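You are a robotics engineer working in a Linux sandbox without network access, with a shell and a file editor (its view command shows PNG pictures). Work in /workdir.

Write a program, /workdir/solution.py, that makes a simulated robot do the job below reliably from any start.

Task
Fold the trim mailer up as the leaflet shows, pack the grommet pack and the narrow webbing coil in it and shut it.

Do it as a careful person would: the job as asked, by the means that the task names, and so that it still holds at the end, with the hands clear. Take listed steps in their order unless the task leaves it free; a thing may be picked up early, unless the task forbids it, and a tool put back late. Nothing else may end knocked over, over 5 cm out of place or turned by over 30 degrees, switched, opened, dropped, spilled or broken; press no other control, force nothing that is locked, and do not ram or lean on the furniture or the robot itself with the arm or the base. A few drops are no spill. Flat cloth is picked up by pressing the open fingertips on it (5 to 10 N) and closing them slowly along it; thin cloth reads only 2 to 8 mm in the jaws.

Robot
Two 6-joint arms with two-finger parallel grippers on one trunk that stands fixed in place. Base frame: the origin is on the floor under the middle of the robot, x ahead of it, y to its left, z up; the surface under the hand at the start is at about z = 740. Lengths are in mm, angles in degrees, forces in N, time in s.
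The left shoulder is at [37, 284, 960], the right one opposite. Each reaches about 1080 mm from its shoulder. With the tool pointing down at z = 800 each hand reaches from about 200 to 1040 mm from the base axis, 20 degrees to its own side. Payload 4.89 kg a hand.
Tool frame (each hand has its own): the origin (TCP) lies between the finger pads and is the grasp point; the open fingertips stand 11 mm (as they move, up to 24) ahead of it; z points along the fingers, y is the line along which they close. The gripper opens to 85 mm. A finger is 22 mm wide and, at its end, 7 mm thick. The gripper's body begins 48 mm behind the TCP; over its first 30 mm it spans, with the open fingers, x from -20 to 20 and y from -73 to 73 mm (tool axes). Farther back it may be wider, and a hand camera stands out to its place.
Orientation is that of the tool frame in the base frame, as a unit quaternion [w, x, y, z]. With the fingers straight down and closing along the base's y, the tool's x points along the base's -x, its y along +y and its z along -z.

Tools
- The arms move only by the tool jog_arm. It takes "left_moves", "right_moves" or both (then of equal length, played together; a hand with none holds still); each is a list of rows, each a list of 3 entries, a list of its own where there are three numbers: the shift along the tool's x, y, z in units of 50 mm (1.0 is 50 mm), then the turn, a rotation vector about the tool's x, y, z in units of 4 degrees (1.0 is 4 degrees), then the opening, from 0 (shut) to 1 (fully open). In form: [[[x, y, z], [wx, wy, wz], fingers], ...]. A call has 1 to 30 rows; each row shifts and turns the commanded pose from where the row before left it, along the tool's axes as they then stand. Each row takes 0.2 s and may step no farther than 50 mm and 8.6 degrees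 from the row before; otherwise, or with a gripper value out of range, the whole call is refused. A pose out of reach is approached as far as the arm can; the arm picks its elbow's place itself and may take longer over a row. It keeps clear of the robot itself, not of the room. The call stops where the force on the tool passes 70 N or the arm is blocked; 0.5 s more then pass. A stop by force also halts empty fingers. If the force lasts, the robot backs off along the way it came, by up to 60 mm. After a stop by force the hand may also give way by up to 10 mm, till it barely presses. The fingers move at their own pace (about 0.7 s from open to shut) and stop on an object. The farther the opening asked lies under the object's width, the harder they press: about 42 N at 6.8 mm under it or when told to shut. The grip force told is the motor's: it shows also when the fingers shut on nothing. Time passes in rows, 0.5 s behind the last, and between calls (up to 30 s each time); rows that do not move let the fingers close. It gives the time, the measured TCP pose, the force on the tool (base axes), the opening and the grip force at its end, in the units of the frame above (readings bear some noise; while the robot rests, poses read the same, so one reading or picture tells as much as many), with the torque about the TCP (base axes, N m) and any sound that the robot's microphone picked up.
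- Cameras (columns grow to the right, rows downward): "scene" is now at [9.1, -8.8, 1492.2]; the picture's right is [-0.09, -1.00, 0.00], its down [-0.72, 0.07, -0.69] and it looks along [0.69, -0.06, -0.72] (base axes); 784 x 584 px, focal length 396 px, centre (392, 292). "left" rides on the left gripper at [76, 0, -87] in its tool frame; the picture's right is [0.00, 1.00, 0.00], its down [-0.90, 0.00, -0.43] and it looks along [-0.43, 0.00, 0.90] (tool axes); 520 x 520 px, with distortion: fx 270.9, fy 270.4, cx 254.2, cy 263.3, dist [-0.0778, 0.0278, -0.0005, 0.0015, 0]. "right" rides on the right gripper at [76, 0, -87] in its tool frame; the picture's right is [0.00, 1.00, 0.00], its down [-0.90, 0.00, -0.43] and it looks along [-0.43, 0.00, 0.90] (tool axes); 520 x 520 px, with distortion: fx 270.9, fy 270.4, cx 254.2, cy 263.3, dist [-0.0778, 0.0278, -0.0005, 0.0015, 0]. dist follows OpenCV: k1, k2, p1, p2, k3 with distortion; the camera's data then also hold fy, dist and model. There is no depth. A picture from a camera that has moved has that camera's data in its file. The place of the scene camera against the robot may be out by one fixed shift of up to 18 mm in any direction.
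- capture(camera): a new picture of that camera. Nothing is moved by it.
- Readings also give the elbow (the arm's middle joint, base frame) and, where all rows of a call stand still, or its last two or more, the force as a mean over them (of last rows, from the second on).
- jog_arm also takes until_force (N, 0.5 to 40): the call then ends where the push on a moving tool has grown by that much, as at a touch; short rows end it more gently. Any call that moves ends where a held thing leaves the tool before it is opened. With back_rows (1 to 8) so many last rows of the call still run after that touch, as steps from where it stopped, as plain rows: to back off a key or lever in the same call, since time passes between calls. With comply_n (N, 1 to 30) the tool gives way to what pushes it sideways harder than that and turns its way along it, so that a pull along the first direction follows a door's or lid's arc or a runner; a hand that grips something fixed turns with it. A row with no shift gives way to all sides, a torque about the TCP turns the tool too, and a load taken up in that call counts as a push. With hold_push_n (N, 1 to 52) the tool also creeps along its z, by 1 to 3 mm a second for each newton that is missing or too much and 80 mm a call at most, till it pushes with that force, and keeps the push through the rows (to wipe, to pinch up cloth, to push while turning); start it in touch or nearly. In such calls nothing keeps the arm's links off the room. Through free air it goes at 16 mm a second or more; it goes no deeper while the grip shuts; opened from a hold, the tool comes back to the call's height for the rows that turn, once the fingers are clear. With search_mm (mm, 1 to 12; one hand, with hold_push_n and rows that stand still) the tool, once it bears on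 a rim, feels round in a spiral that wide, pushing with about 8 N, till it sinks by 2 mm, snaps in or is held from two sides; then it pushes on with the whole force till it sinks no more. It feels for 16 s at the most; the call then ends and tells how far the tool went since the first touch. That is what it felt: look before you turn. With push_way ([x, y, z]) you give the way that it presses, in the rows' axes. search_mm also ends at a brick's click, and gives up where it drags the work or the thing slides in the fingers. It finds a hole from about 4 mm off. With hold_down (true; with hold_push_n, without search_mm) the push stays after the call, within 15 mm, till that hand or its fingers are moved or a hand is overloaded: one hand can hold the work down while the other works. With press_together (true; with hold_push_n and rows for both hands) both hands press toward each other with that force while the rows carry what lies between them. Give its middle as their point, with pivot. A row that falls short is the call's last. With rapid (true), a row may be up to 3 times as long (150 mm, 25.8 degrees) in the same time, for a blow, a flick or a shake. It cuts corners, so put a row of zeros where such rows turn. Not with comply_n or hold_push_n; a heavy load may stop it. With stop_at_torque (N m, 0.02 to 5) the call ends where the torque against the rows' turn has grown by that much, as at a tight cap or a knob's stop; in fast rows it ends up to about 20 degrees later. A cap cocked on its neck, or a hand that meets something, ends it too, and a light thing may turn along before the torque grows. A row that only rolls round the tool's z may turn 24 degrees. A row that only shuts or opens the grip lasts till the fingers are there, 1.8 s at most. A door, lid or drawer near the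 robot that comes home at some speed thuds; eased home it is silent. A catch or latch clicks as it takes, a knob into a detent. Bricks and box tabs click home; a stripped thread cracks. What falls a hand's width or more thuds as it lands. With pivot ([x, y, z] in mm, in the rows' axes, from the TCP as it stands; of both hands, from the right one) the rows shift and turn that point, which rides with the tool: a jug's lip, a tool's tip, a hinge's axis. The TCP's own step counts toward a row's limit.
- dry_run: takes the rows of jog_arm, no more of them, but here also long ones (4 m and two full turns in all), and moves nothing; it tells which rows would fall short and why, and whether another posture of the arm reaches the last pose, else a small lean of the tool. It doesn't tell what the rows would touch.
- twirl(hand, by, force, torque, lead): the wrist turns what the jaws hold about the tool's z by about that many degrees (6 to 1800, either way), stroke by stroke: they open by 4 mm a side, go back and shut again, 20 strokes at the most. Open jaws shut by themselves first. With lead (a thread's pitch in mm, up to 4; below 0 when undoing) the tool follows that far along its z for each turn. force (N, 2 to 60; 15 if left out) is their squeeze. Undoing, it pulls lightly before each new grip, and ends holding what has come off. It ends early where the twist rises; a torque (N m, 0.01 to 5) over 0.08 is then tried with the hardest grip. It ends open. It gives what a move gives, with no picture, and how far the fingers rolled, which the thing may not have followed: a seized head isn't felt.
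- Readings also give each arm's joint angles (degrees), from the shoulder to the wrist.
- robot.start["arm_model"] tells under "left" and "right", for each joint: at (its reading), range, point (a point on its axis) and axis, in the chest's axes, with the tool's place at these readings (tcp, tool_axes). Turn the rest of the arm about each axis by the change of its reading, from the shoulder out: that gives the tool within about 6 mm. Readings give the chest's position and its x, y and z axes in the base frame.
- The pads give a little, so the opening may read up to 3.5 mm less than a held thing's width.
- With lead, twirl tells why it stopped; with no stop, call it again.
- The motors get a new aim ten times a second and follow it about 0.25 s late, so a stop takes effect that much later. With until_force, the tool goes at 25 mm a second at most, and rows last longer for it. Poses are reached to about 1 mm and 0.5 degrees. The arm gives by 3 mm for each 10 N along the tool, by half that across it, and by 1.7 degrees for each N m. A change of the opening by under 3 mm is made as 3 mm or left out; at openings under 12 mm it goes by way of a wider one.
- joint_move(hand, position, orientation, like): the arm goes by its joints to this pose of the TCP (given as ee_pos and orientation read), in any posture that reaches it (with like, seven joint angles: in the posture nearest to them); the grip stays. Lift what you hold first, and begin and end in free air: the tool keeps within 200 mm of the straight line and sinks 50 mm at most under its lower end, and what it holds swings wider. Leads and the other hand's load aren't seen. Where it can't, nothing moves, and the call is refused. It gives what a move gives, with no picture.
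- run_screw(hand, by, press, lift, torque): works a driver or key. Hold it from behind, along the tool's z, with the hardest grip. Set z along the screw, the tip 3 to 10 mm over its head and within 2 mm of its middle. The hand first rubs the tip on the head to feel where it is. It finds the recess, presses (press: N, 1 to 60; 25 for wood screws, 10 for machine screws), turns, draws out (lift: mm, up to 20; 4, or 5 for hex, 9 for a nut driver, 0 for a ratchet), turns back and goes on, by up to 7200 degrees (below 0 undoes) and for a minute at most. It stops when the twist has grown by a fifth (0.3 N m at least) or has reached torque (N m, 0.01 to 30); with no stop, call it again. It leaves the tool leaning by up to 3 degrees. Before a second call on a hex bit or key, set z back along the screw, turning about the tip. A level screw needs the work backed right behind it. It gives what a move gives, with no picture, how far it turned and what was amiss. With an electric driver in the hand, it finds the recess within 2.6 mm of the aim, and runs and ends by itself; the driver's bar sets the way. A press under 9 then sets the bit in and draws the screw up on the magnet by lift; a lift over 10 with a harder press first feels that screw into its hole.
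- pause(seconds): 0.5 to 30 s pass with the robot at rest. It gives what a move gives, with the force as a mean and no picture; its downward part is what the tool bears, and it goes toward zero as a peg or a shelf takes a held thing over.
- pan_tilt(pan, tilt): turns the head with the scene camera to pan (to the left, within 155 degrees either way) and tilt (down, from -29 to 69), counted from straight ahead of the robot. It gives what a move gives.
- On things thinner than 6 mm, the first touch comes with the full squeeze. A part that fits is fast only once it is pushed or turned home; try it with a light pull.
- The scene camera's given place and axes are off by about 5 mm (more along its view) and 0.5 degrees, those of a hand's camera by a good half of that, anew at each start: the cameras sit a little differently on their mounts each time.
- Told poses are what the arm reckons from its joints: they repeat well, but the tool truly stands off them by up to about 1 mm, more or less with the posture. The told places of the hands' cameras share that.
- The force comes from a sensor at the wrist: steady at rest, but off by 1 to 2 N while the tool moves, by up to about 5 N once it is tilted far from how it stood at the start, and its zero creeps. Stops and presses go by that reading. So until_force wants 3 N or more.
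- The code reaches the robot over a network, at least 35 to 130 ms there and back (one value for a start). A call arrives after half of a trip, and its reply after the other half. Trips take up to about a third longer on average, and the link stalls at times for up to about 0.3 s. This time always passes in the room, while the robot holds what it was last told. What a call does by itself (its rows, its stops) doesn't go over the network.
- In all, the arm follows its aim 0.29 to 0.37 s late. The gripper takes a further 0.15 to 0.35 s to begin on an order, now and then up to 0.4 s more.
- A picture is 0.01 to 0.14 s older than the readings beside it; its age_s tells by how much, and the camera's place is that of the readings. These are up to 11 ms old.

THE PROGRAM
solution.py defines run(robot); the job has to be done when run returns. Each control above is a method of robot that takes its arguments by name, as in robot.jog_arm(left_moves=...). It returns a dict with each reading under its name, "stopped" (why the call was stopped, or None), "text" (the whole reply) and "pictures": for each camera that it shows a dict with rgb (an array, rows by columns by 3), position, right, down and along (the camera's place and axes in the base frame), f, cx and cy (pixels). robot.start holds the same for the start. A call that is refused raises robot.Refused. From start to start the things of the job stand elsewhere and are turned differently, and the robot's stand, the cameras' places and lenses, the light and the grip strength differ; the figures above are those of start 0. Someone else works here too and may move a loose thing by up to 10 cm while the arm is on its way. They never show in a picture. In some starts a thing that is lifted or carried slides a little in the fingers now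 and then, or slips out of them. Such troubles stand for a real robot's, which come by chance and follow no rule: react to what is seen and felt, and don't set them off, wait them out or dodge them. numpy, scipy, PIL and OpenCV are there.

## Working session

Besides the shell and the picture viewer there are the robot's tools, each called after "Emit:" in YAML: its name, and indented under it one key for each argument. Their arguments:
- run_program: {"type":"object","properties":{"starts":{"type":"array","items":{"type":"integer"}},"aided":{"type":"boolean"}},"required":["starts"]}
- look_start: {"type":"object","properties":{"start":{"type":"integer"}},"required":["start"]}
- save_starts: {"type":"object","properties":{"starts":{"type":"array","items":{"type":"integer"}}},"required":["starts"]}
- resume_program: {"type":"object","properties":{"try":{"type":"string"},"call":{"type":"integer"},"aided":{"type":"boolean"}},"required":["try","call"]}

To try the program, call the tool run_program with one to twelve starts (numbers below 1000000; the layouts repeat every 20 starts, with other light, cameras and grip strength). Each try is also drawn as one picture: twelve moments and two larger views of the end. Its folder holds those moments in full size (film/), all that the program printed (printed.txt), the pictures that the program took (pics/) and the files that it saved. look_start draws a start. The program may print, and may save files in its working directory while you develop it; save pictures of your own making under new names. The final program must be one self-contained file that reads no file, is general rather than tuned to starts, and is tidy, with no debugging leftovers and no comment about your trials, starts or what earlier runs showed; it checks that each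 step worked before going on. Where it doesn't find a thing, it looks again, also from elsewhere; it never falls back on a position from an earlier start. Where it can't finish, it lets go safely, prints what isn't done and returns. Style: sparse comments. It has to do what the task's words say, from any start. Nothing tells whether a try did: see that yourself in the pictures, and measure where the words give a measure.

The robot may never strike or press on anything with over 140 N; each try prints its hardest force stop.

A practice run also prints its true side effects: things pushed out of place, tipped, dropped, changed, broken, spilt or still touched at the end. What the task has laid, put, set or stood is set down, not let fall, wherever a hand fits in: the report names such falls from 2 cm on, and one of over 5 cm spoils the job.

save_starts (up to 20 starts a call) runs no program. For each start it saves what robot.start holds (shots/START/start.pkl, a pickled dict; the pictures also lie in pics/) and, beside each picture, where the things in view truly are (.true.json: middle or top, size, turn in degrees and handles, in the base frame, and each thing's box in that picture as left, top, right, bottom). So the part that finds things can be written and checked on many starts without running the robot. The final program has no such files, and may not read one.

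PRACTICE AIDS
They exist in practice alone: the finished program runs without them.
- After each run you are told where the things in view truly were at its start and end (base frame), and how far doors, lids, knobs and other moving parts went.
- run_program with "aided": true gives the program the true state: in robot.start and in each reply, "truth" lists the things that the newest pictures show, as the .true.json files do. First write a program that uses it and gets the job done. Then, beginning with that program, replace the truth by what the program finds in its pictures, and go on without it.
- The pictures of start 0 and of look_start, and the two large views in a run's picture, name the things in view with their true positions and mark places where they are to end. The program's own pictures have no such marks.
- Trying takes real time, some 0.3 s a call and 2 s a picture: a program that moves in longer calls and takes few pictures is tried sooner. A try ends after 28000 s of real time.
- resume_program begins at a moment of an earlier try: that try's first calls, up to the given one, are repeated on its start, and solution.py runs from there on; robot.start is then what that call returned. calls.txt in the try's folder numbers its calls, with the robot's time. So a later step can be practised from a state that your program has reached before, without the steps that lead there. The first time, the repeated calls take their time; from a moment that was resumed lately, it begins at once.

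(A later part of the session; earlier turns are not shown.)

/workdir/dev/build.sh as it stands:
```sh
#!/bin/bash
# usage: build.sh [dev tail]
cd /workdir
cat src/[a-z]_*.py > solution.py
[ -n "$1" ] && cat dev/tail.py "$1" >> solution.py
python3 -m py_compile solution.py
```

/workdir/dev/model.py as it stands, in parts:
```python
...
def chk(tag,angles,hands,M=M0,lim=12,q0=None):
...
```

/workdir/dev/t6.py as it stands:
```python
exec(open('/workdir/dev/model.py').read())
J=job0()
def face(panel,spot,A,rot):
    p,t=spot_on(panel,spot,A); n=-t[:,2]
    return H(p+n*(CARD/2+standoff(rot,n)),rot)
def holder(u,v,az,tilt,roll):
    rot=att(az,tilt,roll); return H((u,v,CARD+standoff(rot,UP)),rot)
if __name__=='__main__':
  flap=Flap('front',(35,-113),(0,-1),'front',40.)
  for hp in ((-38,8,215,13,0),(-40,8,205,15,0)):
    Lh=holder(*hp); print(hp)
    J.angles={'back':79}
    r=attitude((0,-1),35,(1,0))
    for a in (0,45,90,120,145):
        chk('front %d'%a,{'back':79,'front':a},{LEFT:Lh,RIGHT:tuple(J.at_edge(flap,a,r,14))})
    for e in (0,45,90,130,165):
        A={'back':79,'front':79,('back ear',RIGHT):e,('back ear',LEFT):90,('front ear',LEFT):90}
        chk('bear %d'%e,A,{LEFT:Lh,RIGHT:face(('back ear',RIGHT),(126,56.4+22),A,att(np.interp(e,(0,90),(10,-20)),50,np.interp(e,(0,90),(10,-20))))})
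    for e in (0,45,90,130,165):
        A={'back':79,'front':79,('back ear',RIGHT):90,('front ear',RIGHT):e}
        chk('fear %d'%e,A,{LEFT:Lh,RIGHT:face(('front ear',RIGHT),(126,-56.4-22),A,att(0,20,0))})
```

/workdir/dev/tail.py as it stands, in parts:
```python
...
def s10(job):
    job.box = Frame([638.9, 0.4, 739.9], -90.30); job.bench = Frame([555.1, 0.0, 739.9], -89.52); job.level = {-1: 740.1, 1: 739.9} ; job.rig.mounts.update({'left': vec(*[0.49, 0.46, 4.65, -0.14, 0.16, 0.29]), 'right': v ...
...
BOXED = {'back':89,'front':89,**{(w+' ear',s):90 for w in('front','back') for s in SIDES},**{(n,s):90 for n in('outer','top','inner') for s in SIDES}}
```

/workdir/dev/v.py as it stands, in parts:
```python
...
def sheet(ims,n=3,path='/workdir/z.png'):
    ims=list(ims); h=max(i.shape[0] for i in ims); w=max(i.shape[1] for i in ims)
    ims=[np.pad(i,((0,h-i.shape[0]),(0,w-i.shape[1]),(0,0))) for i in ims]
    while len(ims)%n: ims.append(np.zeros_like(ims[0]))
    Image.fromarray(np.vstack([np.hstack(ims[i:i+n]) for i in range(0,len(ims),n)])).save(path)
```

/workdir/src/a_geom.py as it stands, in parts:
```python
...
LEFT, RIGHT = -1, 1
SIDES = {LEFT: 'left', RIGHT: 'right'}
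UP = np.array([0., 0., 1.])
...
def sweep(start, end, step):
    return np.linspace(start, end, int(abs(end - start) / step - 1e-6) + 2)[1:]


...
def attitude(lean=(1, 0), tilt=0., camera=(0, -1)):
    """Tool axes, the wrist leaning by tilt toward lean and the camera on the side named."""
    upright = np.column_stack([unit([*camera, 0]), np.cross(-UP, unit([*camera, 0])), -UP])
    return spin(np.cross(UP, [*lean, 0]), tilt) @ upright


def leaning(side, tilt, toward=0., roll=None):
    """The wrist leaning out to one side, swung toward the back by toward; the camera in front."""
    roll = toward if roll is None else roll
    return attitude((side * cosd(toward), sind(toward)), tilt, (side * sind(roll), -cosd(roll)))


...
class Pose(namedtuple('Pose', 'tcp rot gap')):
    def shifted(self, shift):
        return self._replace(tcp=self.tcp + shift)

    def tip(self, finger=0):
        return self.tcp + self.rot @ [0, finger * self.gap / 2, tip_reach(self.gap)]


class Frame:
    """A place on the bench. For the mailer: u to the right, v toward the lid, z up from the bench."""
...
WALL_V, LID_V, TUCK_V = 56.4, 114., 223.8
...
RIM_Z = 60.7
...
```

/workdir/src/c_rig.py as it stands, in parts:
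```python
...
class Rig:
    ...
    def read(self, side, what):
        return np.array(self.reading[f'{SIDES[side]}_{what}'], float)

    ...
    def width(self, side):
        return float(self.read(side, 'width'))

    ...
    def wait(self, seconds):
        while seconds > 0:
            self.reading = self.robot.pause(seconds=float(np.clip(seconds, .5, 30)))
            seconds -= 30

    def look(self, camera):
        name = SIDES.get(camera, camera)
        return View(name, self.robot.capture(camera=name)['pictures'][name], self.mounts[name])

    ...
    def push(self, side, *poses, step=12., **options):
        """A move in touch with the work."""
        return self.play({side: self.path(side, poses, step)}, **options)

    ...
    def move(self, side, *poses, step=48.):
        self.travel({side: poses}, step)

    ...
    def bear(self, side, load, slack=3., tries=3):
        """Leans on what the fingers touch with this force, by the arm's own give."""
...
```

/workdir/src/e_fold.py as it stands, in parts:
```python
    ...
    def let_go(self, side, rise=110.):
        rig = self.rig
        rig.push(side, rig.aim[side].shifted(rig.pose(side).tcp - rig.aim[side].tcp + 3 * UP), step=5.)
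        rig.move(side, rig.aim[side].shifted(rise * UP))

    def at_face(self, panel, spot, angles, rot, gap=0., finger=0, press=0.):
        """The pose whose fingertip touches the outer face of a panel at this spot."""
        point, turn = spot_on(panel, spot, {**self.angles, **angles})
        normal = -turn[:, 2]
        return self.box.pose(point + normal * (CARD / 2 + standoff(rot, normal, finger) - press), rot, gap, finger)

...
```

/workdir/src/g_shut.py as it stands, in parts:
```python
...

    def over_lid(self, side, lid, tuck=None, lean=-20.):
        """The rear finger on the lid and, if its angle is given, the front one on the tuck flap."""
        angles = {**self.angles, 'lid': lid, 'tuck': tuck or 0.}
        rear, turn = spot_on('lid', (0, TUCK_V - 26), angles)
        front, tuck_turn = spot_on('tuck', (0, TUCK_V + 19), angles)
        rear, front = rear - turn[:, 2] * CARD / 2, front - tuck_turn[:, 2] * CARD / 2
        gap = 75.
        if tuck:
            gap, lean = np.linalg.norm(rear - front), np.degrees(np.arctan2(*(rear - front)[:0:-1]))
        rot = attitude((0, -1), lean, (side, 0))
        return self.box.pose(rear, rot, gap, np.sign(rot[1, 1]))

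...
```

Emit:
resume_program:
  try: "027_start10"
  call: 209
  aided: true

```text
start 10: the program ran to its end; ended at 425 s after 29 calls; force stops 0; side effects: to box lid is still touched; to box flap is still touched; to box right dust is still touched; to box right roll is still touched; picture: runs/028_start10/film.png
truly, at the start (base frame, mm): trim mailer middle [726.0, 7.0, 741.0], turned -100.0 degrees; grommet pack middle [918.0, -275.0, 748.0], turned -109.0 degrees; trim mailer inside top [730.0, 6.0, 743.0], turned -100.0 degrees; narrow webbing coil middle [861.0, 225.0, 748.0], turned -125.0 degrees; trim mailer left inner wall middle [757.0, 191.0, 741.0], turned to 0.0 degrees (shut 90.0, open 0.0); trim mailer left wall top middle [752.0, 159.0, 741.0], turned to 0.0 degrees (shut 90.0, open 0.0); trim mailer left front ear middle [662.0, 134.0, 741.0], turned to -0.0 degrees (shut 90.0, open 0.0); trim mailer left outer wall middle [746.0, 128.0, 741.0], turned to -0.0 degrees (shut 90.0, open 0.0); trim mailer left back ear middle [828.0, 106.0, 741.0], turned to 0.0 degrees (shut 90.0, open 0.0); trim mailer right inner wall middle [695.0, -177.0, 741.0], turned to 0.0 degrees (shut 90.0, open 0.0); trim mailer front wall middle [642.0, 21.0, 741.0], turned to 0.0 degrees (shut 90.0, open 0.0); trim mailer right wall top middle [700.0, -146.0, 741.0], turned to 0.0 degrees (shut 90.0, open 0.0); trim mailer right outer wall middle [705.0, -114.0, 741.0], turned to -0.0 degrees (shut 90.0, open 0.0); trim mailer left lid wing middle [911.0, 80.0, 741.0], turned to 0.0 degrees (shut 90.0, open 0.0); trim mailer right front ear middle [624.0, -92.0, 741.0], turned to -0.0 degrees (shut 90.0, open 0.0); trim mailer back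 wall middle [810.0, -8.0, 741.0], turned to -0.0 degrees (shut 90.0, open 0.0)
truly, at the end (base frame, mm): trim mailer middle [676.0, -6.0, 741.0], turned -96.0 degrees; grommet pack middle [918.0, -275.0, 748.0], turned -109.0 degrees; trim mailer right wall top middle [667.0, -95.0, 799.0], turned to 94.0 degrees (shut 90.0, open 0.0); trim mailer tuck flap middle [604.0, 1.0, 816.0], turned to -26.7 degrees (shut 90.0, open 0.0); trim mailer right outer wall middle [667.0, -99.0, 771.0], turned to 90.4 degrees (shut 90.0, open 0.0); trim mailer right lid wing middle [671.0, -88.0, 780.0], turned to 89.2 degrees (shut 90.0, open 0.0); trim mailer front wall middle [620.0, 0.0, 770.0], turned to 89.6 degrees (shut 90.0, open 0.0); trim mailer lid middle [681.0, -7.0, 802.0], turned to 90.6 degrees (shut 90.0, open 0.0); trim mailer left front ear middle [654.0, 87.0, 769.0], turned to 89.5 degrees (shut 90.0, open 0.0); trim mailer left wall top middle [685.0, 84.0, 800.0], turned to 88.9 degrees (shut 90.0, open 0.0); trim mailer back wall middle [734.0, -12.0, 771.0], turned to 87.1 degrees (shut 90.0, open 0.0); trim mailer left lid wing middle [687.0, 75.0, 780.0], turned to 90.5 degrees (shut 90.0, open 0.0); trim mailer left inner wall middle [685.0, 80.0, 771.0], turned to 90.4 degrees (shut 90.0, open 0.0); trim mailer left outer wall middle [686.0, 87.0, 771.0], turned to 89.5 degrees (shut 90.0, open 0.0)
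truly, parts that move: trim mailer left inner wall turns from 90 (shut) to 0 (open) degrees: 0 at the start, 0 to 90.4 on the way, 90.4 at the end; trim mailer left wall top turns from 90 (shut) to 0 (open) degrees: 0 at the start, 0 to 89.4 on the way, 88.9 at the end; trim mailer left front ear turns from 90 (shut) to 0 (open) degrees: -0 at the start, -0 to 89.5 on the way, 89.5 at the end; trim mailer left outer wall turns from 90 (shut) to 0 (open) degrees: -0 at the start, -0 to 89.5 on the way, 89.5 at the end; trim mailer left back ear turns from 90 (shut) to 0 (open) degrees: 0 at the start, 0 to 89.5 on the way, 89.5 at the end; trim mailer right inner wall turns from 90 (shut) to 0 (open) degrees: 0 at the start, 0 to 87.3 on the way, 86.3 at the end; trim mailer front wall turns from 90 (shut) to 0 (open) degrees: 0 at the start, 0 to 89.6 on the way, 89.6 at the end; trim mailer right wall top turns from 90 (shut) to 0 (open) degrees: 0 at the start, 0 to 94 on the way, 94 at the end
385.7 held | B=90 F=90 LBe=90 Li=90 Llidwg=91 Lt=89 Ri=87 Rlidwg=89 Ro=90 Rt=92 | 652,2 y-89 | L(-0,0,0) R(1,-1,16) [97.9  8.1 47.6]  
388.3 tuck bent | B=89 F=90 LBe=90 Li=90 Llidwg=91 Lt=89 lid=-2 Ri=87 Rlidwg=89 Ro=90 Rt=92 tuck=69 | 654,3 y-90 | L(-2,0,3) R(-0,1,18) [-25.5  53.3 175.8]  
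398.4 tuck left | B=89 F=90 LBe=90 Li=90 Llidwg=91 Lt=89 Ri=87 Rlidwg=89 Ro=90 Rt=92 tuck=38 | 654,3 y-89 | L(0,0,0) R(1,0,18)   
403.3 lid 25 | B=91 F=90 Li=90 Llidwg=91 Lo=90 Lt=89 lid=22 Ri=87 Rlidwg=89 Ro=90 Rt=92 tuck=38 | 654,3 y-89 t1 | L(0,3,-1) R(2,-2,18) [ -0.2 -10.2 148.8]  
404.6 lid 38 | B=91 F=90 Li=90 Llidwg=91 Lo=90 Lt=89 lid=34 Ri=87 Rlidwg=89 Ro=90 Rt=92 tuck=38 | 653,3 y-89 t1 | L(-0,2,2) R(1,-1,17) [ -0.  -26.4 140.1]  
405.9 lid 52 | B=91 F=90 Li=90 Llidwg=91 Lo=90 Lt=89 lid=47 Ri=87 Rlidwg=89 Ro=90 Rt=92 tuck=23 | 653,3 y-89 | L(-3,1,5) R(0,-0,16) [ -0.5 -40.9 127.7]  
408.1 lid 52 42 | B=85 F=90 Li=90 Llidwg=91 Lo=90 Lt=89 lid=46 Ri=87 Rlidwg=89 Ro=90 Rt=92 tuck=34 | 653,3 y-89 | L(-7,-8,22) R(0,1,17) [ -1.  -25.  136.1]  
409.7 lid 53 60 | B=85 F=90 Li=90 Llidwg=91 Lo=90 Lt=89 lid=45 Ri=87 Rlidwg=89 Ro=90 Rt=92 tuck=46 | 654,2 y-89 | L(-6,-5,19) R(1,2,17) [ -0.9 -25.8 130.7]  
411.5 lid 54 80 | B=87 F=90 Li=90 Llidwg=91 Lo=90 Lt=89 lid=42 Ri=87 Rlidwg=89 Ro=90 Rt=92 tuck=60 | 654,2 y-89 | L(-4,-4,18) R(1,1,17) [ -0.8 -25.3 126. ]  
413.4 lid 55 100 | B=88 F=90 Li=90 Llidwg=91 Lo=90 Lt=89 lid=42 Ri=87 Rlidwg=89 Ro=90 Rt=92 tuck=70 | 654,2 y-89 | L(-5,-2,15) R(1,3,17) [ -0.5 -25.1 121.3]  
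415.0 lid 57 114 | B=88 F=90 Li=90 Llidwg=91 Lo=90 Lt=89 lid=43 Ri=87 Rlidwg=89 Ro=90 Rt=92 tuck=77 | 654,2 y-89 | L(-5,-2,16) R(1,3,17) [ -0.4 -24.8 116.6]  
416.3 lid 64 114 | B=89 F=90 Li=90 Llidwg=91 Lo=90 Lt=89 lid=48 Ri=87 Rlidwg=89 Ro=90 Rt=92 tuck=78 | 654,2 y-89 | L(-1,-1,15) R(1,3,17) [ -0.4 -31.4 106.7]  
417.9 lid 72 112 | B=89 F=90 Li=90 Llidwg=91 Lo=90 Lt=89 lid=56 Ri=87 Rlidwg=89 Ro=90 Rt=92 tuck=77 | 654,2 y-89 | L(-1,-3,15) R(1,3,17) [  0.  -37.3  93.7]  
420.3 freed | B=85 F=90 Li=90 Llidwg=91 Lo=90 Lt=89 lid=71 Ri=87 Rlidwg=89 Ro=90 Rt=92 tuck=43 | 653,2 y-89 | L(-3,-11,17) R(1,2,17) [ -0.5 -48.7  86.6]  
422.5 down | B=87 F=90 Li=90 Llidwg=90 Lo=90 Lt=89 lid=92 Ri=86 Rlidwg=89 Ro=90 Rt=94 tuck=-4 | 675,-6 y-95 | L(-5,-14,9) R(5,8,15) [ -1.1 -53.6  60.9]  
424.4 off | B=87 F=90 Li=90 Llidwg=90 Lo=90 Lt=89 lid=91 Ri=86 Rlidwg=89 Ro=90 Rt=94 tuck=-27 | 676,-6 y-96 | L(0,0,0) R(5,5,17) [ -0.3 -49.4  83.1]
```

```bash
cd /workdir; ls runs/028_start10/film runs/028_start10/pics; sed -n '210,240p' runs/028_start10/calls.txt | tr '\n' ';'
```

```text
runs/028_start10/film:
00_334s.png
01_353s.png
02_353s.png
03_372s.png
04_379s.png
05_379s.png
06_398s.png
07_398s.png
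08_420s.png
09_424s.png
10_424s.png
11_425s.png

runs/028_start10/pics:
255_scene.json
255_scene.png
266_scene.json
266_scene.png
283_scene.json
283_scene.png
284_left.json
284_left.png
285_right.json
285_right.png
210 380.9 s jog_arm;211 382.6 s jog_arm;212 383.5 s jog_arm;213 384.4 s jog_arm;214 385.7 s jog_arm;215 388.3 s jog_arm;216 392.9 s pause;217 394.4 s jog_arm;218 396.3 s jog_arm;219 398.4 s jog_arm;220 398.4 s capture;221 401.0 s jog_arm;222 403.3 s jog_arm;223 404.6 s jog_arm;224 405.9 s jog_arm;225 408.1 s jog_arm;226 409.7 s jog_arm;227 411.5 s jog_arm;228 413.4 s jog_arm;229 415.0 s jog_arm;230 416.3 s jog_arm;231 417.9 s jog_arm;232 420.3 s jog_arm;233 422.5 s jog_arm;234 423.4 s jog_arm;235 424.4 s jog_arm;236 424.4 s capture;237 424.5 s capture;238 424.5 s capture;
```

View /workdir/runs/028_start10/film.png

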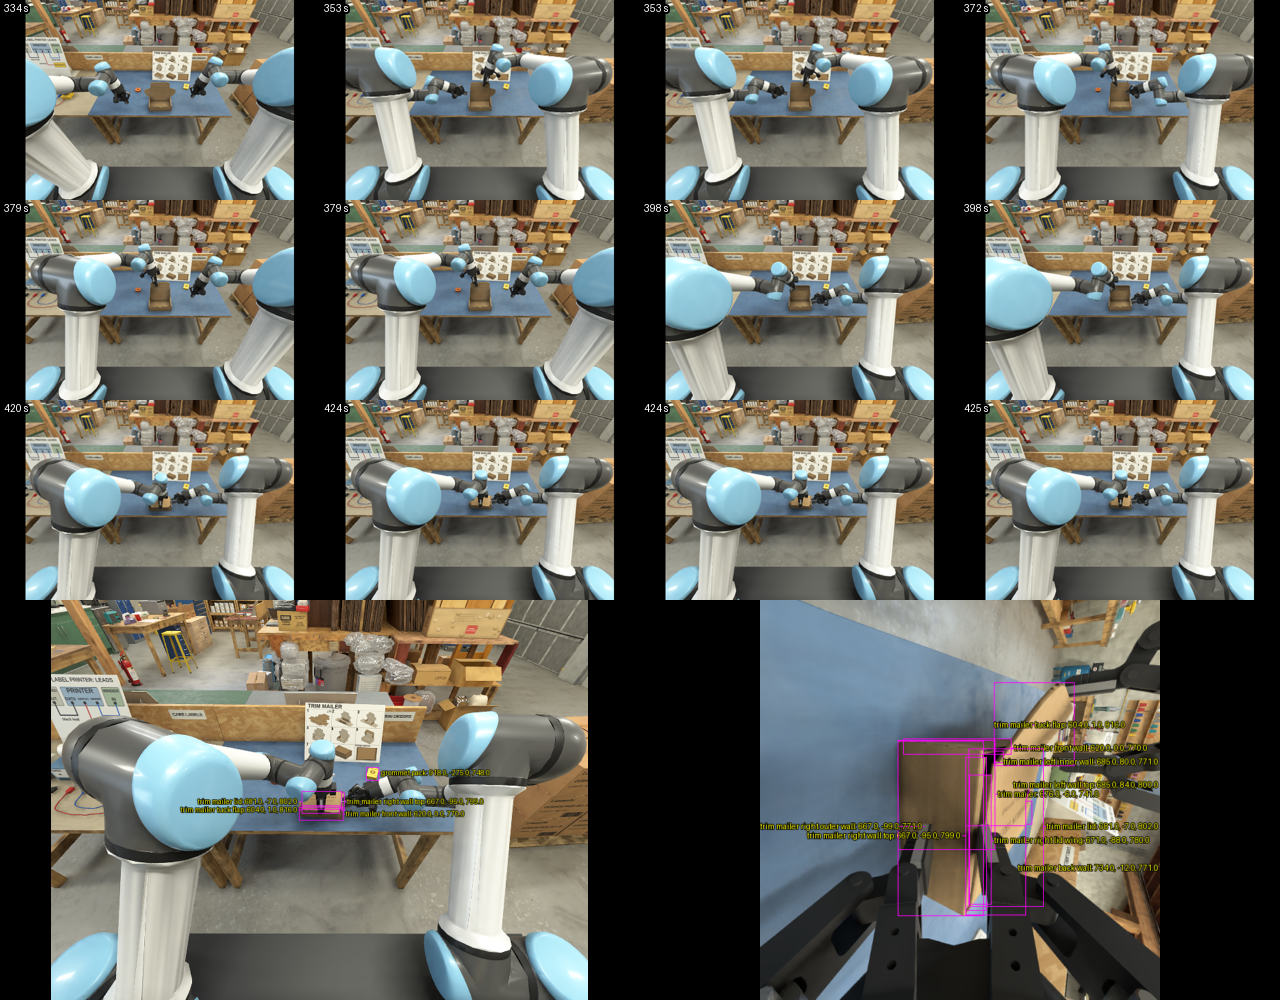

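```bash
cd /workdir; cat > dev/e1.py <<'E'

@guarded
def run(job, rig):
    s10(job)
    job.box = Frame([652, 2., 739.9], -89.)
    job.angles = {**BOXED, ('wing', LEFT): 90, ('wing', RIGHT): 90}
    side = LEFT
    rig.aim[side] = job.over_lid(side, 52)
    def n(tag):
        job.note(tag, side, rig.width(side), rig.read(side, 'moment') @ job.box.axes, rig.read(side, 'gripper_force'), round(rig.aim[side].gap)); rig.look(RIGHT)
    n('52')
    for lid, tuck in ((52, 42), (54, 80), (57, 114)):
        rig.push(side, job.over_lid(side, lid, tuck), step=5.)
        n('lid %d %d' % (lid, tuck))
    rig.look(LEFT)
E
dev/build.sh dev/e1.py
```

```text
(no output)
```

Emit:
resume_program:
  try: "028_start10"
  call: 224
  aided: true

```text
start 10: the program ran to its end; ended at 412 s after 8 calls; force stops 0; side effects: to box lid is still touched; to box flap is still touched; to box right roll is still touched; picture: runs/029_start10/film.png
truly, at the start (base frame, mm): trim mailer middle [726.0, 7.0, 741.0], turned -100.0 degrees; grommet pack middle [918.0, -275.0, 748.0], turned -109.0 degrees; trim mailer inside top [730.0, 6.0, 743.0], turned -100.0 degrees; narrow webbing coil middle [861.0, 225.0, 748.0], turned -125.0 degrees; trim mailer left inner wall middle [757.0, 191.0, 741.0], turned to 0.0 degrees (shut 90.0, open 0.0); trim mailer left wall top middle [752.0, 159.0, 741.0], turned to 0.0 degrees (shut 90.0, open 0.0); trim mailer left front ear middle [662.0, 134.0, 741.0], turned to -0.0 degrees (shut 90.0, open 0.0); trim mailer left outer wall middle [746.0, 128.0, 741.0], turned to -0.0 degrees (shut 90.0, open 0.0); trim mailer left back ear middle [828.0, 106.0, 741.0], turned to 0.0 degrees (shut 90.0, open 0.0); trim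 mailer right inner wall middle [695.0, -177.0, 741.0], turned to 0.0 degrees (shut 90.0, open 0.0); trim mailer front wall middle [642.0, 21.0, 741.0], turned to 0.0 degrees (shut 90.0, open 0.0); trim mailer right wall top middle [700.0, -146.0, 741.0], turned to 0.0 degrees (shut 90.0, open 0.0); trim mailer right outer wall middle [705.0, -114.0, 741.0], turned to -0.0 degrees (shut 90.0, open 0.0); trim mailer left lid wing middle [911.0, 80.0, 741.0], turned to 0.0 degrees (shut 90.0, open 0.0); trim mailer right front ear middle [624.0, -92.0, 741.0], turned to -0.0 degrees (shut 90.0, open 0.0); trim mailer back wall middle [810.0, -8.0, 741.0], turned to -0.0 degrees (shut 90.0, open 0.0)
truly, at the end (base frame, mm): trim mailer middle [654.0, 2.0, 742.0], turned -89.0 degrees; grommet pack middle [918.0, -275.0, 748.0], turned -109.0 degrees; trim mailer inside top [658.0, 2.0, 743.0], turned -89.0 degrees; narrow webbing coil middle [861.0, 225.0, 748.0], turned -125.0 degrees; trim mailer tuck flap middle [617.0, 2.0, 871.0], turned to 77.1 degrees (shut 90.0, open 0.0); trim mailer right wall top middle [655.0, -88.0, 799.0], turned to 92.0 degrees (shut 90.0, open 0.0); trim mailer right outer wall middle [655.0, -91.0, 771.0], turned to 89.5 degrees (shut 90.0, open 0.0); trim mailer right inner wall middle [655.0, -84.0, 771.0], turned to 87.3 degrees (shut 90.0, open 0.0); trim mailer right lid wing middle [660.0, -80.0, 828.0], turned to 89.3 degrees (shut 90.0, open 0.0); trim mailer lid middle [676.0, 3.0, 841.0], turned to 42.0 degrees (shut 90.0, open 0.0); trim mailer left lid wing middle [658.0, 84.0, 828.0], turned to 90.6 degrees (shut 90.0, open 0.0); trim mailer front wall middle [597.0, 1.0, 770.0], turned to 89.5 degrees (shut 90.0, open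 0.0); trim mailer left wall top middle [652.0, 92.0, 800.0], turned to 89.2 degrees (shut 90.0, open 0.0); trim mailer back wall middle [711.0, 3.0, 771.0], turned to 88.6 degrees (shut 90.0, open 0.0); trim mailer left inner wall middle [652.0, 89.0, 771.0], turned to 90.1 degrees (shut 90.0, open 0.0); trim mailer left front ear middle [620.0, 92.0, 769.0], turned to 89.5 degrees (shut 90.0, open 0.0)
truly, parts that move: trim mailer left inner wall turns from 90 (shut) to 0 (open) degrees: 0 at the start, 0 to 90.1 on the way, 90.1 at the end; trim mailer left wall top turns from 90 (shut) to 0 (open) degrees: 0 at the start, 0 to 89.4 on the way, 89.2 at the end; trim mailer left front ear turns from 90 (shut) to 0 (open) degrees: -0 at the start, -0 to 89.5 on the way, 89.5 at the end; trim mailer left outer wall turns from 90 (shut) to 0 (open) degrees: -0 at the start, -0 to 89.5 on the way, 89.5 at the end; trim mailer left back ear turns from 90 (shut) to 0 (open) degrees: 0 at the start, 0 to 89.5 on the way, 89.5 at the end; trim mailer right inner wall turns from 90 (shut) to 0 (open) degrees: 0 at the start, 0 to 87.3 on the way, 87.3 at the end; trim mailer front wall turns from 90 (shut) to 0 (open) degrees: 0 at the start, 0 to 89.5 on the way, 89.5 at the end; trim mailer right wall top turns from 90 (shut) to 0 (open) degrees: 0 at the start, 0 to 92 on the way, 92 at the end
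405.9 52 77.1 [ 0.4 -0.   0.1] 7.6 75 | B=91 F=90 Li=90 Llidwg=91 Lt=89 lid=47 RFe=90 Ri=87 Rlidwg=89 Ro=90 Rt=92 tuck=23 | 653,3 y-89 | L(-4,-0,5) R(-1,3,16) [ -0.6 -40.8 128.2]  
408.2 lid 52 42 74.1 [ 1.1 -0.1 -0.2] 32.0 43 | B=85 F=90 Li=90 Llidwg=91 Lt=89 lid=46 RFe=90 Ri=87 Rlidwg=89 Ro=90 Rt=92 tuck=34 | 653,3 y-89 | L(-9,-11,22) R(-1,5,17) [ -1.1 -24.8 136.4]  
410.2 lid 54 80 68.5 [ 0.9 -0.2 -0.3] 33.1 37 | B=87 F=90 Li=90 Llidwg=91 Lt=89 lid=42 RFe=90 Ri=87 Rlidwg=89 Ro=90 Rt=92 tuck=60 | 653,2 y-89 | L(-6,-4,16) R(-0,5,17) [ -0.8 -25.6 125.9]  
412.1 lid 57 114 63.1 [ 0.8 -0.3  0.1] 29.6 27 | B=88 F=90 Li=90 Llidwg=91 Lt=89 lid=42 RFe=90 Ri=87 Rlidwg=89 Ro=90 Rt=92 tuck=77 | 654,2 y-89 | L(-6,-3,14) R(0,4,17) [ -0.7 -24.9 116.8]
```

```bash
cd /workdir; cat > dev/sh.py <<'E'
import sys
exec(open('/workdir/dev/v.py').read())
d=sorted(glob.glob('/workdir/runs/%s*'%sys.argv[1]))[0]
ps=sorted(glob.glob(d+'/pics/*.png'),key=lambda p:int(p.split('/')[-1].split('_')[0]))
if len(sys.argv)>2: ps=eval('ps['+sys.argv[2]+']')
print([p.split('/')[-1] for p in ps])
ims=[np.array(Image.open(p).convert('RGB')) for p in ps]
sheet([i if i.shape[1]==520 else i[40:560,132:652] for i in ims],3)
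E
python3 dev/sh.py 029
```

```text
['274_right.png', '276_right.png', '278_right.png', '280_right.png', '281_left.png']
```

View /workdir/z.png

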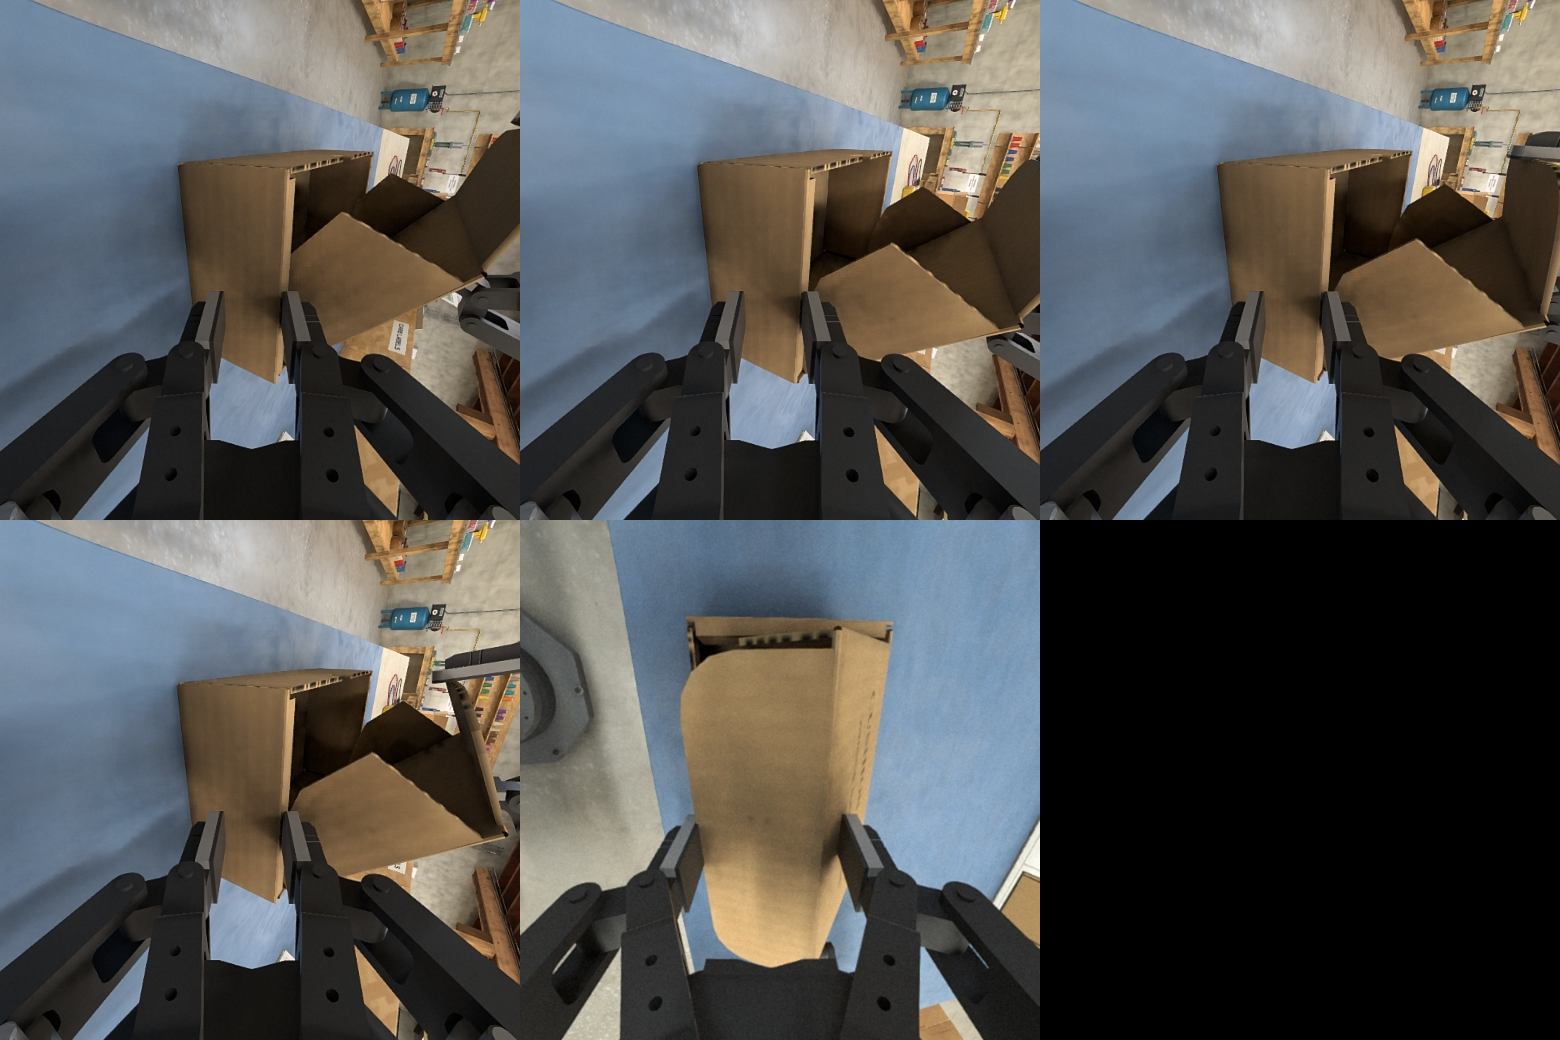

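```bash
cd /workdir; python3 - <<'E'
s=open('src/g_shut.py').read()
s=s[:s.index("    def over_lid(")]+'''    def steering(self, side, lid, tuck):
        """The front fingertip on the tuck flap's face; with the flap bent right over, the rear one meets the lid."""
        rot = attitude((0, -1), np.interp(lid, (0, 57, 90), (-15, 0, 33)), (side, 0))
        return self.at_face('tuck', (0, TUCK_V + 25), {'lid': lid, 'tuck': tuck}, rot, 47., -np.sign(rot[1, 1]))

    def on_lid(self, side, lid, press=0.):
        """The rear fingertip on the lid, the front one clear of the box."""
        rot = attitude((0, -1), np.interp(lid, (75, 90), (15, 0)), (side, 0))
        return self.at_face('lid', (0, TUCK_V - 44), {'lid': lid}, rot, 70., np.sign(rot[1, 1]), press)

    def close_lid(self, side):
        rig, rest = self.rig, self.angles['tuck']
        start = self.steering(side, 0, rest)
        rig.move(side, start.shifted(55 * UP), start.shifted(12 * UP))

        def pose(lid):
            return self.steering(side, lid, np.interp(lid, (0, 15, 42, 57), (rest, rest + 20, 92, 112)))
        for a0, a1 in ((-3, 0), (0, 15), (15, 30), (30, 42), (42, 57), (57, 66), (66, 75)):
            rig.push(side, *map(pose, sweep(a0, a1, 3)), step=8.)
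            self.note('lid %d' % a1, side, rig.width(side))
            if a1 in (42, 57, 75): rig.look(-side)
        rig.push(side, self.on_lid(side, 75), step=3.)
        self.note('freed', side)
        rig.push(side, *[self.on_lid(side, a) for a in sweep(75, 90, 3)], step=5.)
        self.note('down', side, rig.clicks)
        rig.bear(side, -10 * UP, tries=2)
        self.note('pressed', side, rig.clicks)
'''
open('src/g_shut.py','w').write(s)
E
cat > dev/t11.py <<'E'
exec(open('/workdir/dev/t6.py').read().split("if __name__")[0])
A={'back':89,'front':89,**{(w+' ear',s):90 for w in('front','back') for s in SIDES},**{(n,s):90 for n in('outer','top','inner','wing') for s in SIDES}}; J.angles=A
M=Frame([650,0,740],-90); ims=[]; side=RIGHT
rot = leaning(side, 58); Rh=tuple(J.box.pose((side * 91, 8, RIM_Z), rot, 26., -side * np.sign(rot[0, 1])))
for l,t in ((0,38),(15,58),(42,92),(57,112),(66,112),(75,112),(75,100),(83,95),(90,90)):
    p=J.steering(LEFT,l,t) if l<75 or t>110 else J.on_lid(LEFT,l); hs={LEFT:tuple(p)}; B={**A,'lid':l,'tuck':t}
    chk('lid %d %s g%.0f'%(l,t,p.gap),B,hs,M,lim=20); print(p.tip(1).round(1),p.tip(-1).round(1))
E
python3 dev/t11.py
cat > dev/e1.py <<'E'

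@guarded
def run(job, rig):
    s10(job)
    job.box = Frame([653, 2., 739.9], -89.)
    job.angles = {**BOXED, ('wing', LEFT): 90, ('wing', RIGHT): 90, 'tuck': 38}
    job.close_lid(LEFT)
    rig.look(RIGHT)
    job.let_go(LEFT, 15); job.note('off')
    for k in range(3): rig.wait(3); job.note('wait')
    rig.look(RIGHT)
E
dev/build.sh dev/e1.py
```

```text
lid 0 38 g47 L[tuck:padL 0] low followerR 214 q[21, 37, 77, 85, -70]
[  0.   94.2 180. ] [  0.   48.8 192.2]
lid 15 58 g47 L[tuck:padL 0] low followerR 202 q[22, 57, 91, 86, -68]
[  0.   53.9 166.4] [  0.    7.8 175.4]
lid 42 92 g47 L[lid:padR 7, tuck:padL -0] low followerR 160 q[25, 76, 111, 88, -66]
[  0.   13.  122.6] [  0.  -33.9 125.8]
lid 57 112 g47 L[lid:padR 1, tuck:padL -0] low followerL 134 q[25, 83, 120, 90, -65]
[ 0.   6.8 96.2] [  0.  -40.2  96.2]
lid 66 112 g47 L[lid:padR 1, tuck:padL 0] low followerL 117 q[27, 91, 135, 94, -63]
[ 0.   1.6 87.9] [  0.  -44.8  80.5]
lid 75 112 g47 L[front:padL 4, lid:padR 1, tuck:padL -0] low followerL 97 q[29, 98, 150, 99, -62]
[ 0.  -2.2 78.8] [  0.  -46.9  64.2]
lid 75 100 g70 L[front:padL 14, lid:padR 0] low followerL 95 q[29, 98, 147, 97, -62]
[ 0.  -5.5 78.5] [  0.  -73.1  60.4]
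lid 83 95 g70 L[front:padL 18, lid:padR -0] low followerL 98 q[28, 94, 136, 93, -63]
[ 0.  -7.6 69.5] [  0. -77.  61.]
lid 90 90 g70 L[front:padL 20, lid:padR 0] low followerL 100 q[26, 89, 127, 90, -64]
[ 0.  -8.4 61.5] [  0.  -78.4  61.5]
```

Emit:
resume_program:
  try: "028_start10"
  call: 220
  aided: true

```text
start 10: the program ran to its end; ended at 432 s after 22 calls; force stops 0; side effects: to box lid is still touched; to box right roll is still touched; picture: runs/030_start10/film.png
truly, at the start (base frame, mm): trim mailer middle [726.0, 7.0, 741.0], turned -100.0 degrees; grommet pack middle [918.0, -275.0, 748.0], turned -109.0 degrees; trim mailer inside top [730.0, 6.0, 743.0], turned -100.0 degrees; narrow webbing coil middle [861.0, 225.0, 748.0], turned -125.0 degrees; trim mailer left inner wall middle [757.0, 191.0, 741.0], turned to 0.0 degrees (shut 90.0, open 0.0); trim mailer left wall top middle [752.0, 159.0, 741.0], turned to 0.0 degrees (shut 90.0, open 0.0); trim mailer left front ear middle [662.0, 134.0, 741.0], turned to -0.0 degrees (shut 90.0, open 0.0); trim mailer left outer wall middle [746.0, 128.0, 741.0], turned to -0.0 degrees (shut 90.0, open 0.0); trim mailer left back ear middle [828.0, 106.0, 741.0], turned to 0.0 degrees (shut 90.0, open 0.0); trim mailer right inner wall middle [695.0, -177.0, 741.0], turned to 0.0 degrees (shut 90.0, open 0.0); trim mailer front wall middle [642.0, 21.0, 741.0], turned to 0.0 degrees (shut 90.0, open 0.0); trim mailer right wall top middle [700.0, -146.0, 741.0], turned to 0.0 degrees (shut 90.0, open 0.0); trim mailer right outer wall middle [705.0, -114.0, 741.0], turned to -0.0 degrees (shut 90.0, open 0.0); trim mailer left lid wing middle [911.0, 80.0, 741.0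], turned to 0.0 degrees (shut 90.0, open 0.0); trim mailer right front ear middle [624.0, -92.0, 741.0], turned to -0.0 degrees (shut 90.0, open 0.0); trim mailer back wall middle [810.0, -8.0, 741.0], turned to -0.0 degrees (shut 90.0, open 0.0)
truly, at the end (base frame, mm): trim mailer middle [654.0, 2.0, 741.0], turned -90.0 degrees; grommet pack middle [918.0, -275.0, 748.0], turned -109.0 degrees; trim mailer inside top [658.0, 2.0, 743.0], turned -90.0 degrees; narrow webbing coil middle [861.0, 225.0, 748.0], turned -125.0 degrees; trim mailer right wall top middle [655.0, -88.0, 799.0], turned to 92.1 degrees (shut 90.0, open 0.0); trim mailer tuck flap middle [584.0, 2.0, 821.0], turned to 49.4 degrees (shut 90.0, open 0.0); trim mailer right lid wing middle [650.0, -80.0, 797.0], turned to 89.3 degrees (shut 90.0, open 0.0); trim mailer right outer wall middle [655.0, -91.0, 771.0], turned to 89.5 degrees (shut 90.0, open 0.0); trim mailer right inner wall middle [655.0, -84.0, 771.0], turned to 87.2 degrees (shut 90.0, open 0.0); trim mailer lid middle [657.0, 2.0, 817.0], turned to 70.3 degrees (shut 90.0, open 0.0); trim mailer right front ear middle [623.0, -88.0, 769.0], turned to 89.5 degrees (shut 90.0, open 0.0); trim mailer front wall middle [598.0, 2.0, 770.0], turned to 89.9 degrees (shut 90.0, open 0.0); trim mailer left lid wing middle [649.0, 84.0, 797.0], turned to 90.6 degrees (shut 90.0, open 0.0); trim mailer left wall top middle [654.0, 93.0, 800.0], turned to 89.2 degrees (shut 90.0, open 0.0); trim mailer left inner wall middle [654.0, 89.0, 771.0], turned to 90.1 degrees (shut 90.0, open 0.0); trim mailer back wall middle [710.0, 3.0, 771.0], turned to 91.3 degrees (shut 90.0, open 0.0)
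truly, parts that move: trim mailer left inner wall turns from 90 (shut) to 0 (open) degrees: 0 at the start, 0 to 90.1 on the way, 90.1 at the end; trim mailer left wall top turns from 90 (shut) to 0 (open) degrees: 0 at the start, 0 to 89.4 on the way, 89.2 at the end; trim mailer left front ear turns from 90 (shut) to 0 (open) degrees: -0 at the start, -0 to -0 on the way, -0 at the end; trim mailer left outer wall turns from 90 (shut) to 0 (open) degrees: -0 at the start, -0 to 89.5 on the way, 89.5 at the end; trim mailer left back ear turns from 90 (shut) to 0 (open) degrees: 0 at the start, 0 to 89.5 on the way, 89.5 at the end; trim mailer right inner wall turns from 90 (shut) to 0 (open) degrees: 0 at the start, 0 to 87.3 on the way, 87.2 at the end; trim mailer front wall turns from 90 (shut) to 0 (open) degrees: 0 at the start, 0 to 91.3 on the way, 89.9 at the end; trim mailer right wall top turns from 90 (shut) to 0 (open) degrees: 0 at the start, 0 to 92.1 on the way, 92.1 at the end
402.9 lid 0 48.0 | B=89 F=90 LBe=90 Li=90 Llidwg=91 Lt=89 RFe=90 Ri=87 Rlidwg=89 Ro=90 Rt=92 tuck=38 | 654,3 y-89 | L(0,-1,-0) R(-1,2,16) [  1.   71.3 187.2]  
405.6 lid 15 48.0 | B=91 F=90 LBe=90 Li=90 Llidwg=91 Lt=89 lid=14 RFe=90 Ri=87 Rlidwg=89 Ro=90 Rt=92 tuck=50 | 654,3 y-89 | L(1,1,2) R(-2,3,16) [  0.4  31.7 172.6]  
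407.6 lid 30 48.9 | B=91 F=90 Li=90 Llidwg=91 Lo=90 Lt=89 lid=29 RFe=90 Ri=87 Rlidwg=89 Ro=90 Rt=92 tuck=66 | 654,3 y-89 | L(-2,-2,5) R(-2,3,16) [ -0.1   2.7 149.2]  
409.1 lid 42 48.9 | B=91 F=90 Li=90 Llidwg=91 Lo=90 Lt=89 lid=41 RFe=90 Ri=87 Rlidwg=89 Ro=90 Rt=92 tuck=82 | 654,3 y-89 | L(0,-4,5) R(-2,6,17) [ -0.1 -11.8 126.2]  
410.9 lid 57 48.9 | B=90 F=90 Li=90 Llidwg=91 Lo=90 Lt=89 lid=58 RFe=90 Ri=87 Rlidwg=89 Ro=90 Rt=92 tuck=99 | 654,3 y-90 | L(-1,-6,4) R(-2,6,17) [  0.1 -18.9  97.6]  
412.2 lid 66 48.9 | B=89 F=90 Li=90 Llidwg=91 Lo=90 Lt=89 lid=64 RFe=90 Ri=87 Rlidwg=89 Ro=90 Rt=92 tuck=100 | 655,3 y-90 | L(1,-4,6) R(-1,6,17) [  0.2 -23.   86.6]  
414.2 lid 75 50.0 | B=91 F=91 Li=90 Llidwg=91 Lo=90 Lt=89 lid=61 RFe=90 Ri=87 Rlidwg=89 Ro=90 Rt=92 tuck=104 | 655,3 y-90 | L(-3,-5,23) R(-2,7,16) [  0.6 -25.   82.4]  
416.1 freed | B=91 F=89 Li=90 Llidwg=91 Lo=90 Lt=89 lid=71 RFe=90 Ri=87 Rlidwg=89 Ro=90 Rt=92 tuck=70 | 655,2 y-90 | L(2,3,2) R(-1,5,18) [  0.3 -38.5  70.4]  
417.8 down 0 | B=91 F=90 Li=90 Llidwg=91 Lo=90 Lt=89 lid=85 RFe=90 Ri=87 Rlidwg=89 Ro=90 Rt=92 tuck=53 | 655,2 y-90 | L(0,0,5) R(-2,6,18) [  0.3 -42.3  64.6]  
419.6 pressed 0 | B=91 F=90 Li=90 Llidwg=91 Lo=90 Lt=89 lid=86 RFe=90 Ri=87 Rlidwg=89 Ro=90 Rt=92 tuck=49 | 655,2 y-90 | L(-2,2,8) R(-1,5,18) [  0.3 -41.5  62.9]  
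421.7 off | B=91 F=90 Li=90 Llidwg=91 Lt=89 lid=70 RFe=90 Ri=87 Rlidwg=89 Ro=90 Rt=92 tuck=49 | 654,2 y-90 | L(0,0,0) R(-1,5,18)   
425.3 wait | B=91 F=90 Li=90 Llidwg=91 Lt=89 lid=70 RFe=90 Ri=87 Rlidwg=89 Ro=90 Rt=92 tuck=49 | 654,2 y-90 | L(-0,-0,0) R(-1,5,18)   
428.8 wait | B=91 F=90 Li=90 Llidwg=91 Lt=89 lid=70 RFe=90 Ri=87 Rlidwg=89 Ro=90 Rt=92 tuck=49 | 654,2 y-90 | L(0,-1,0) R(-1,5,18)   
432.4 wait | B=91 F=90 Li=90 Llidwg=91 Lt=89 lid=70 RFe=90 Ri=87 Rlidwg=89 Ro=90 Rt=92 tuck=49 | 654,2 y-90 | L(0,-1,0) R(-1,5,18)
```

```bash
cd /workdir; python3 dev/sh.py 030
```

```text
['268_scene.png', '274_right.png', '276_right.png', '279_right.png', '285_right.png', '291_right.png']
```

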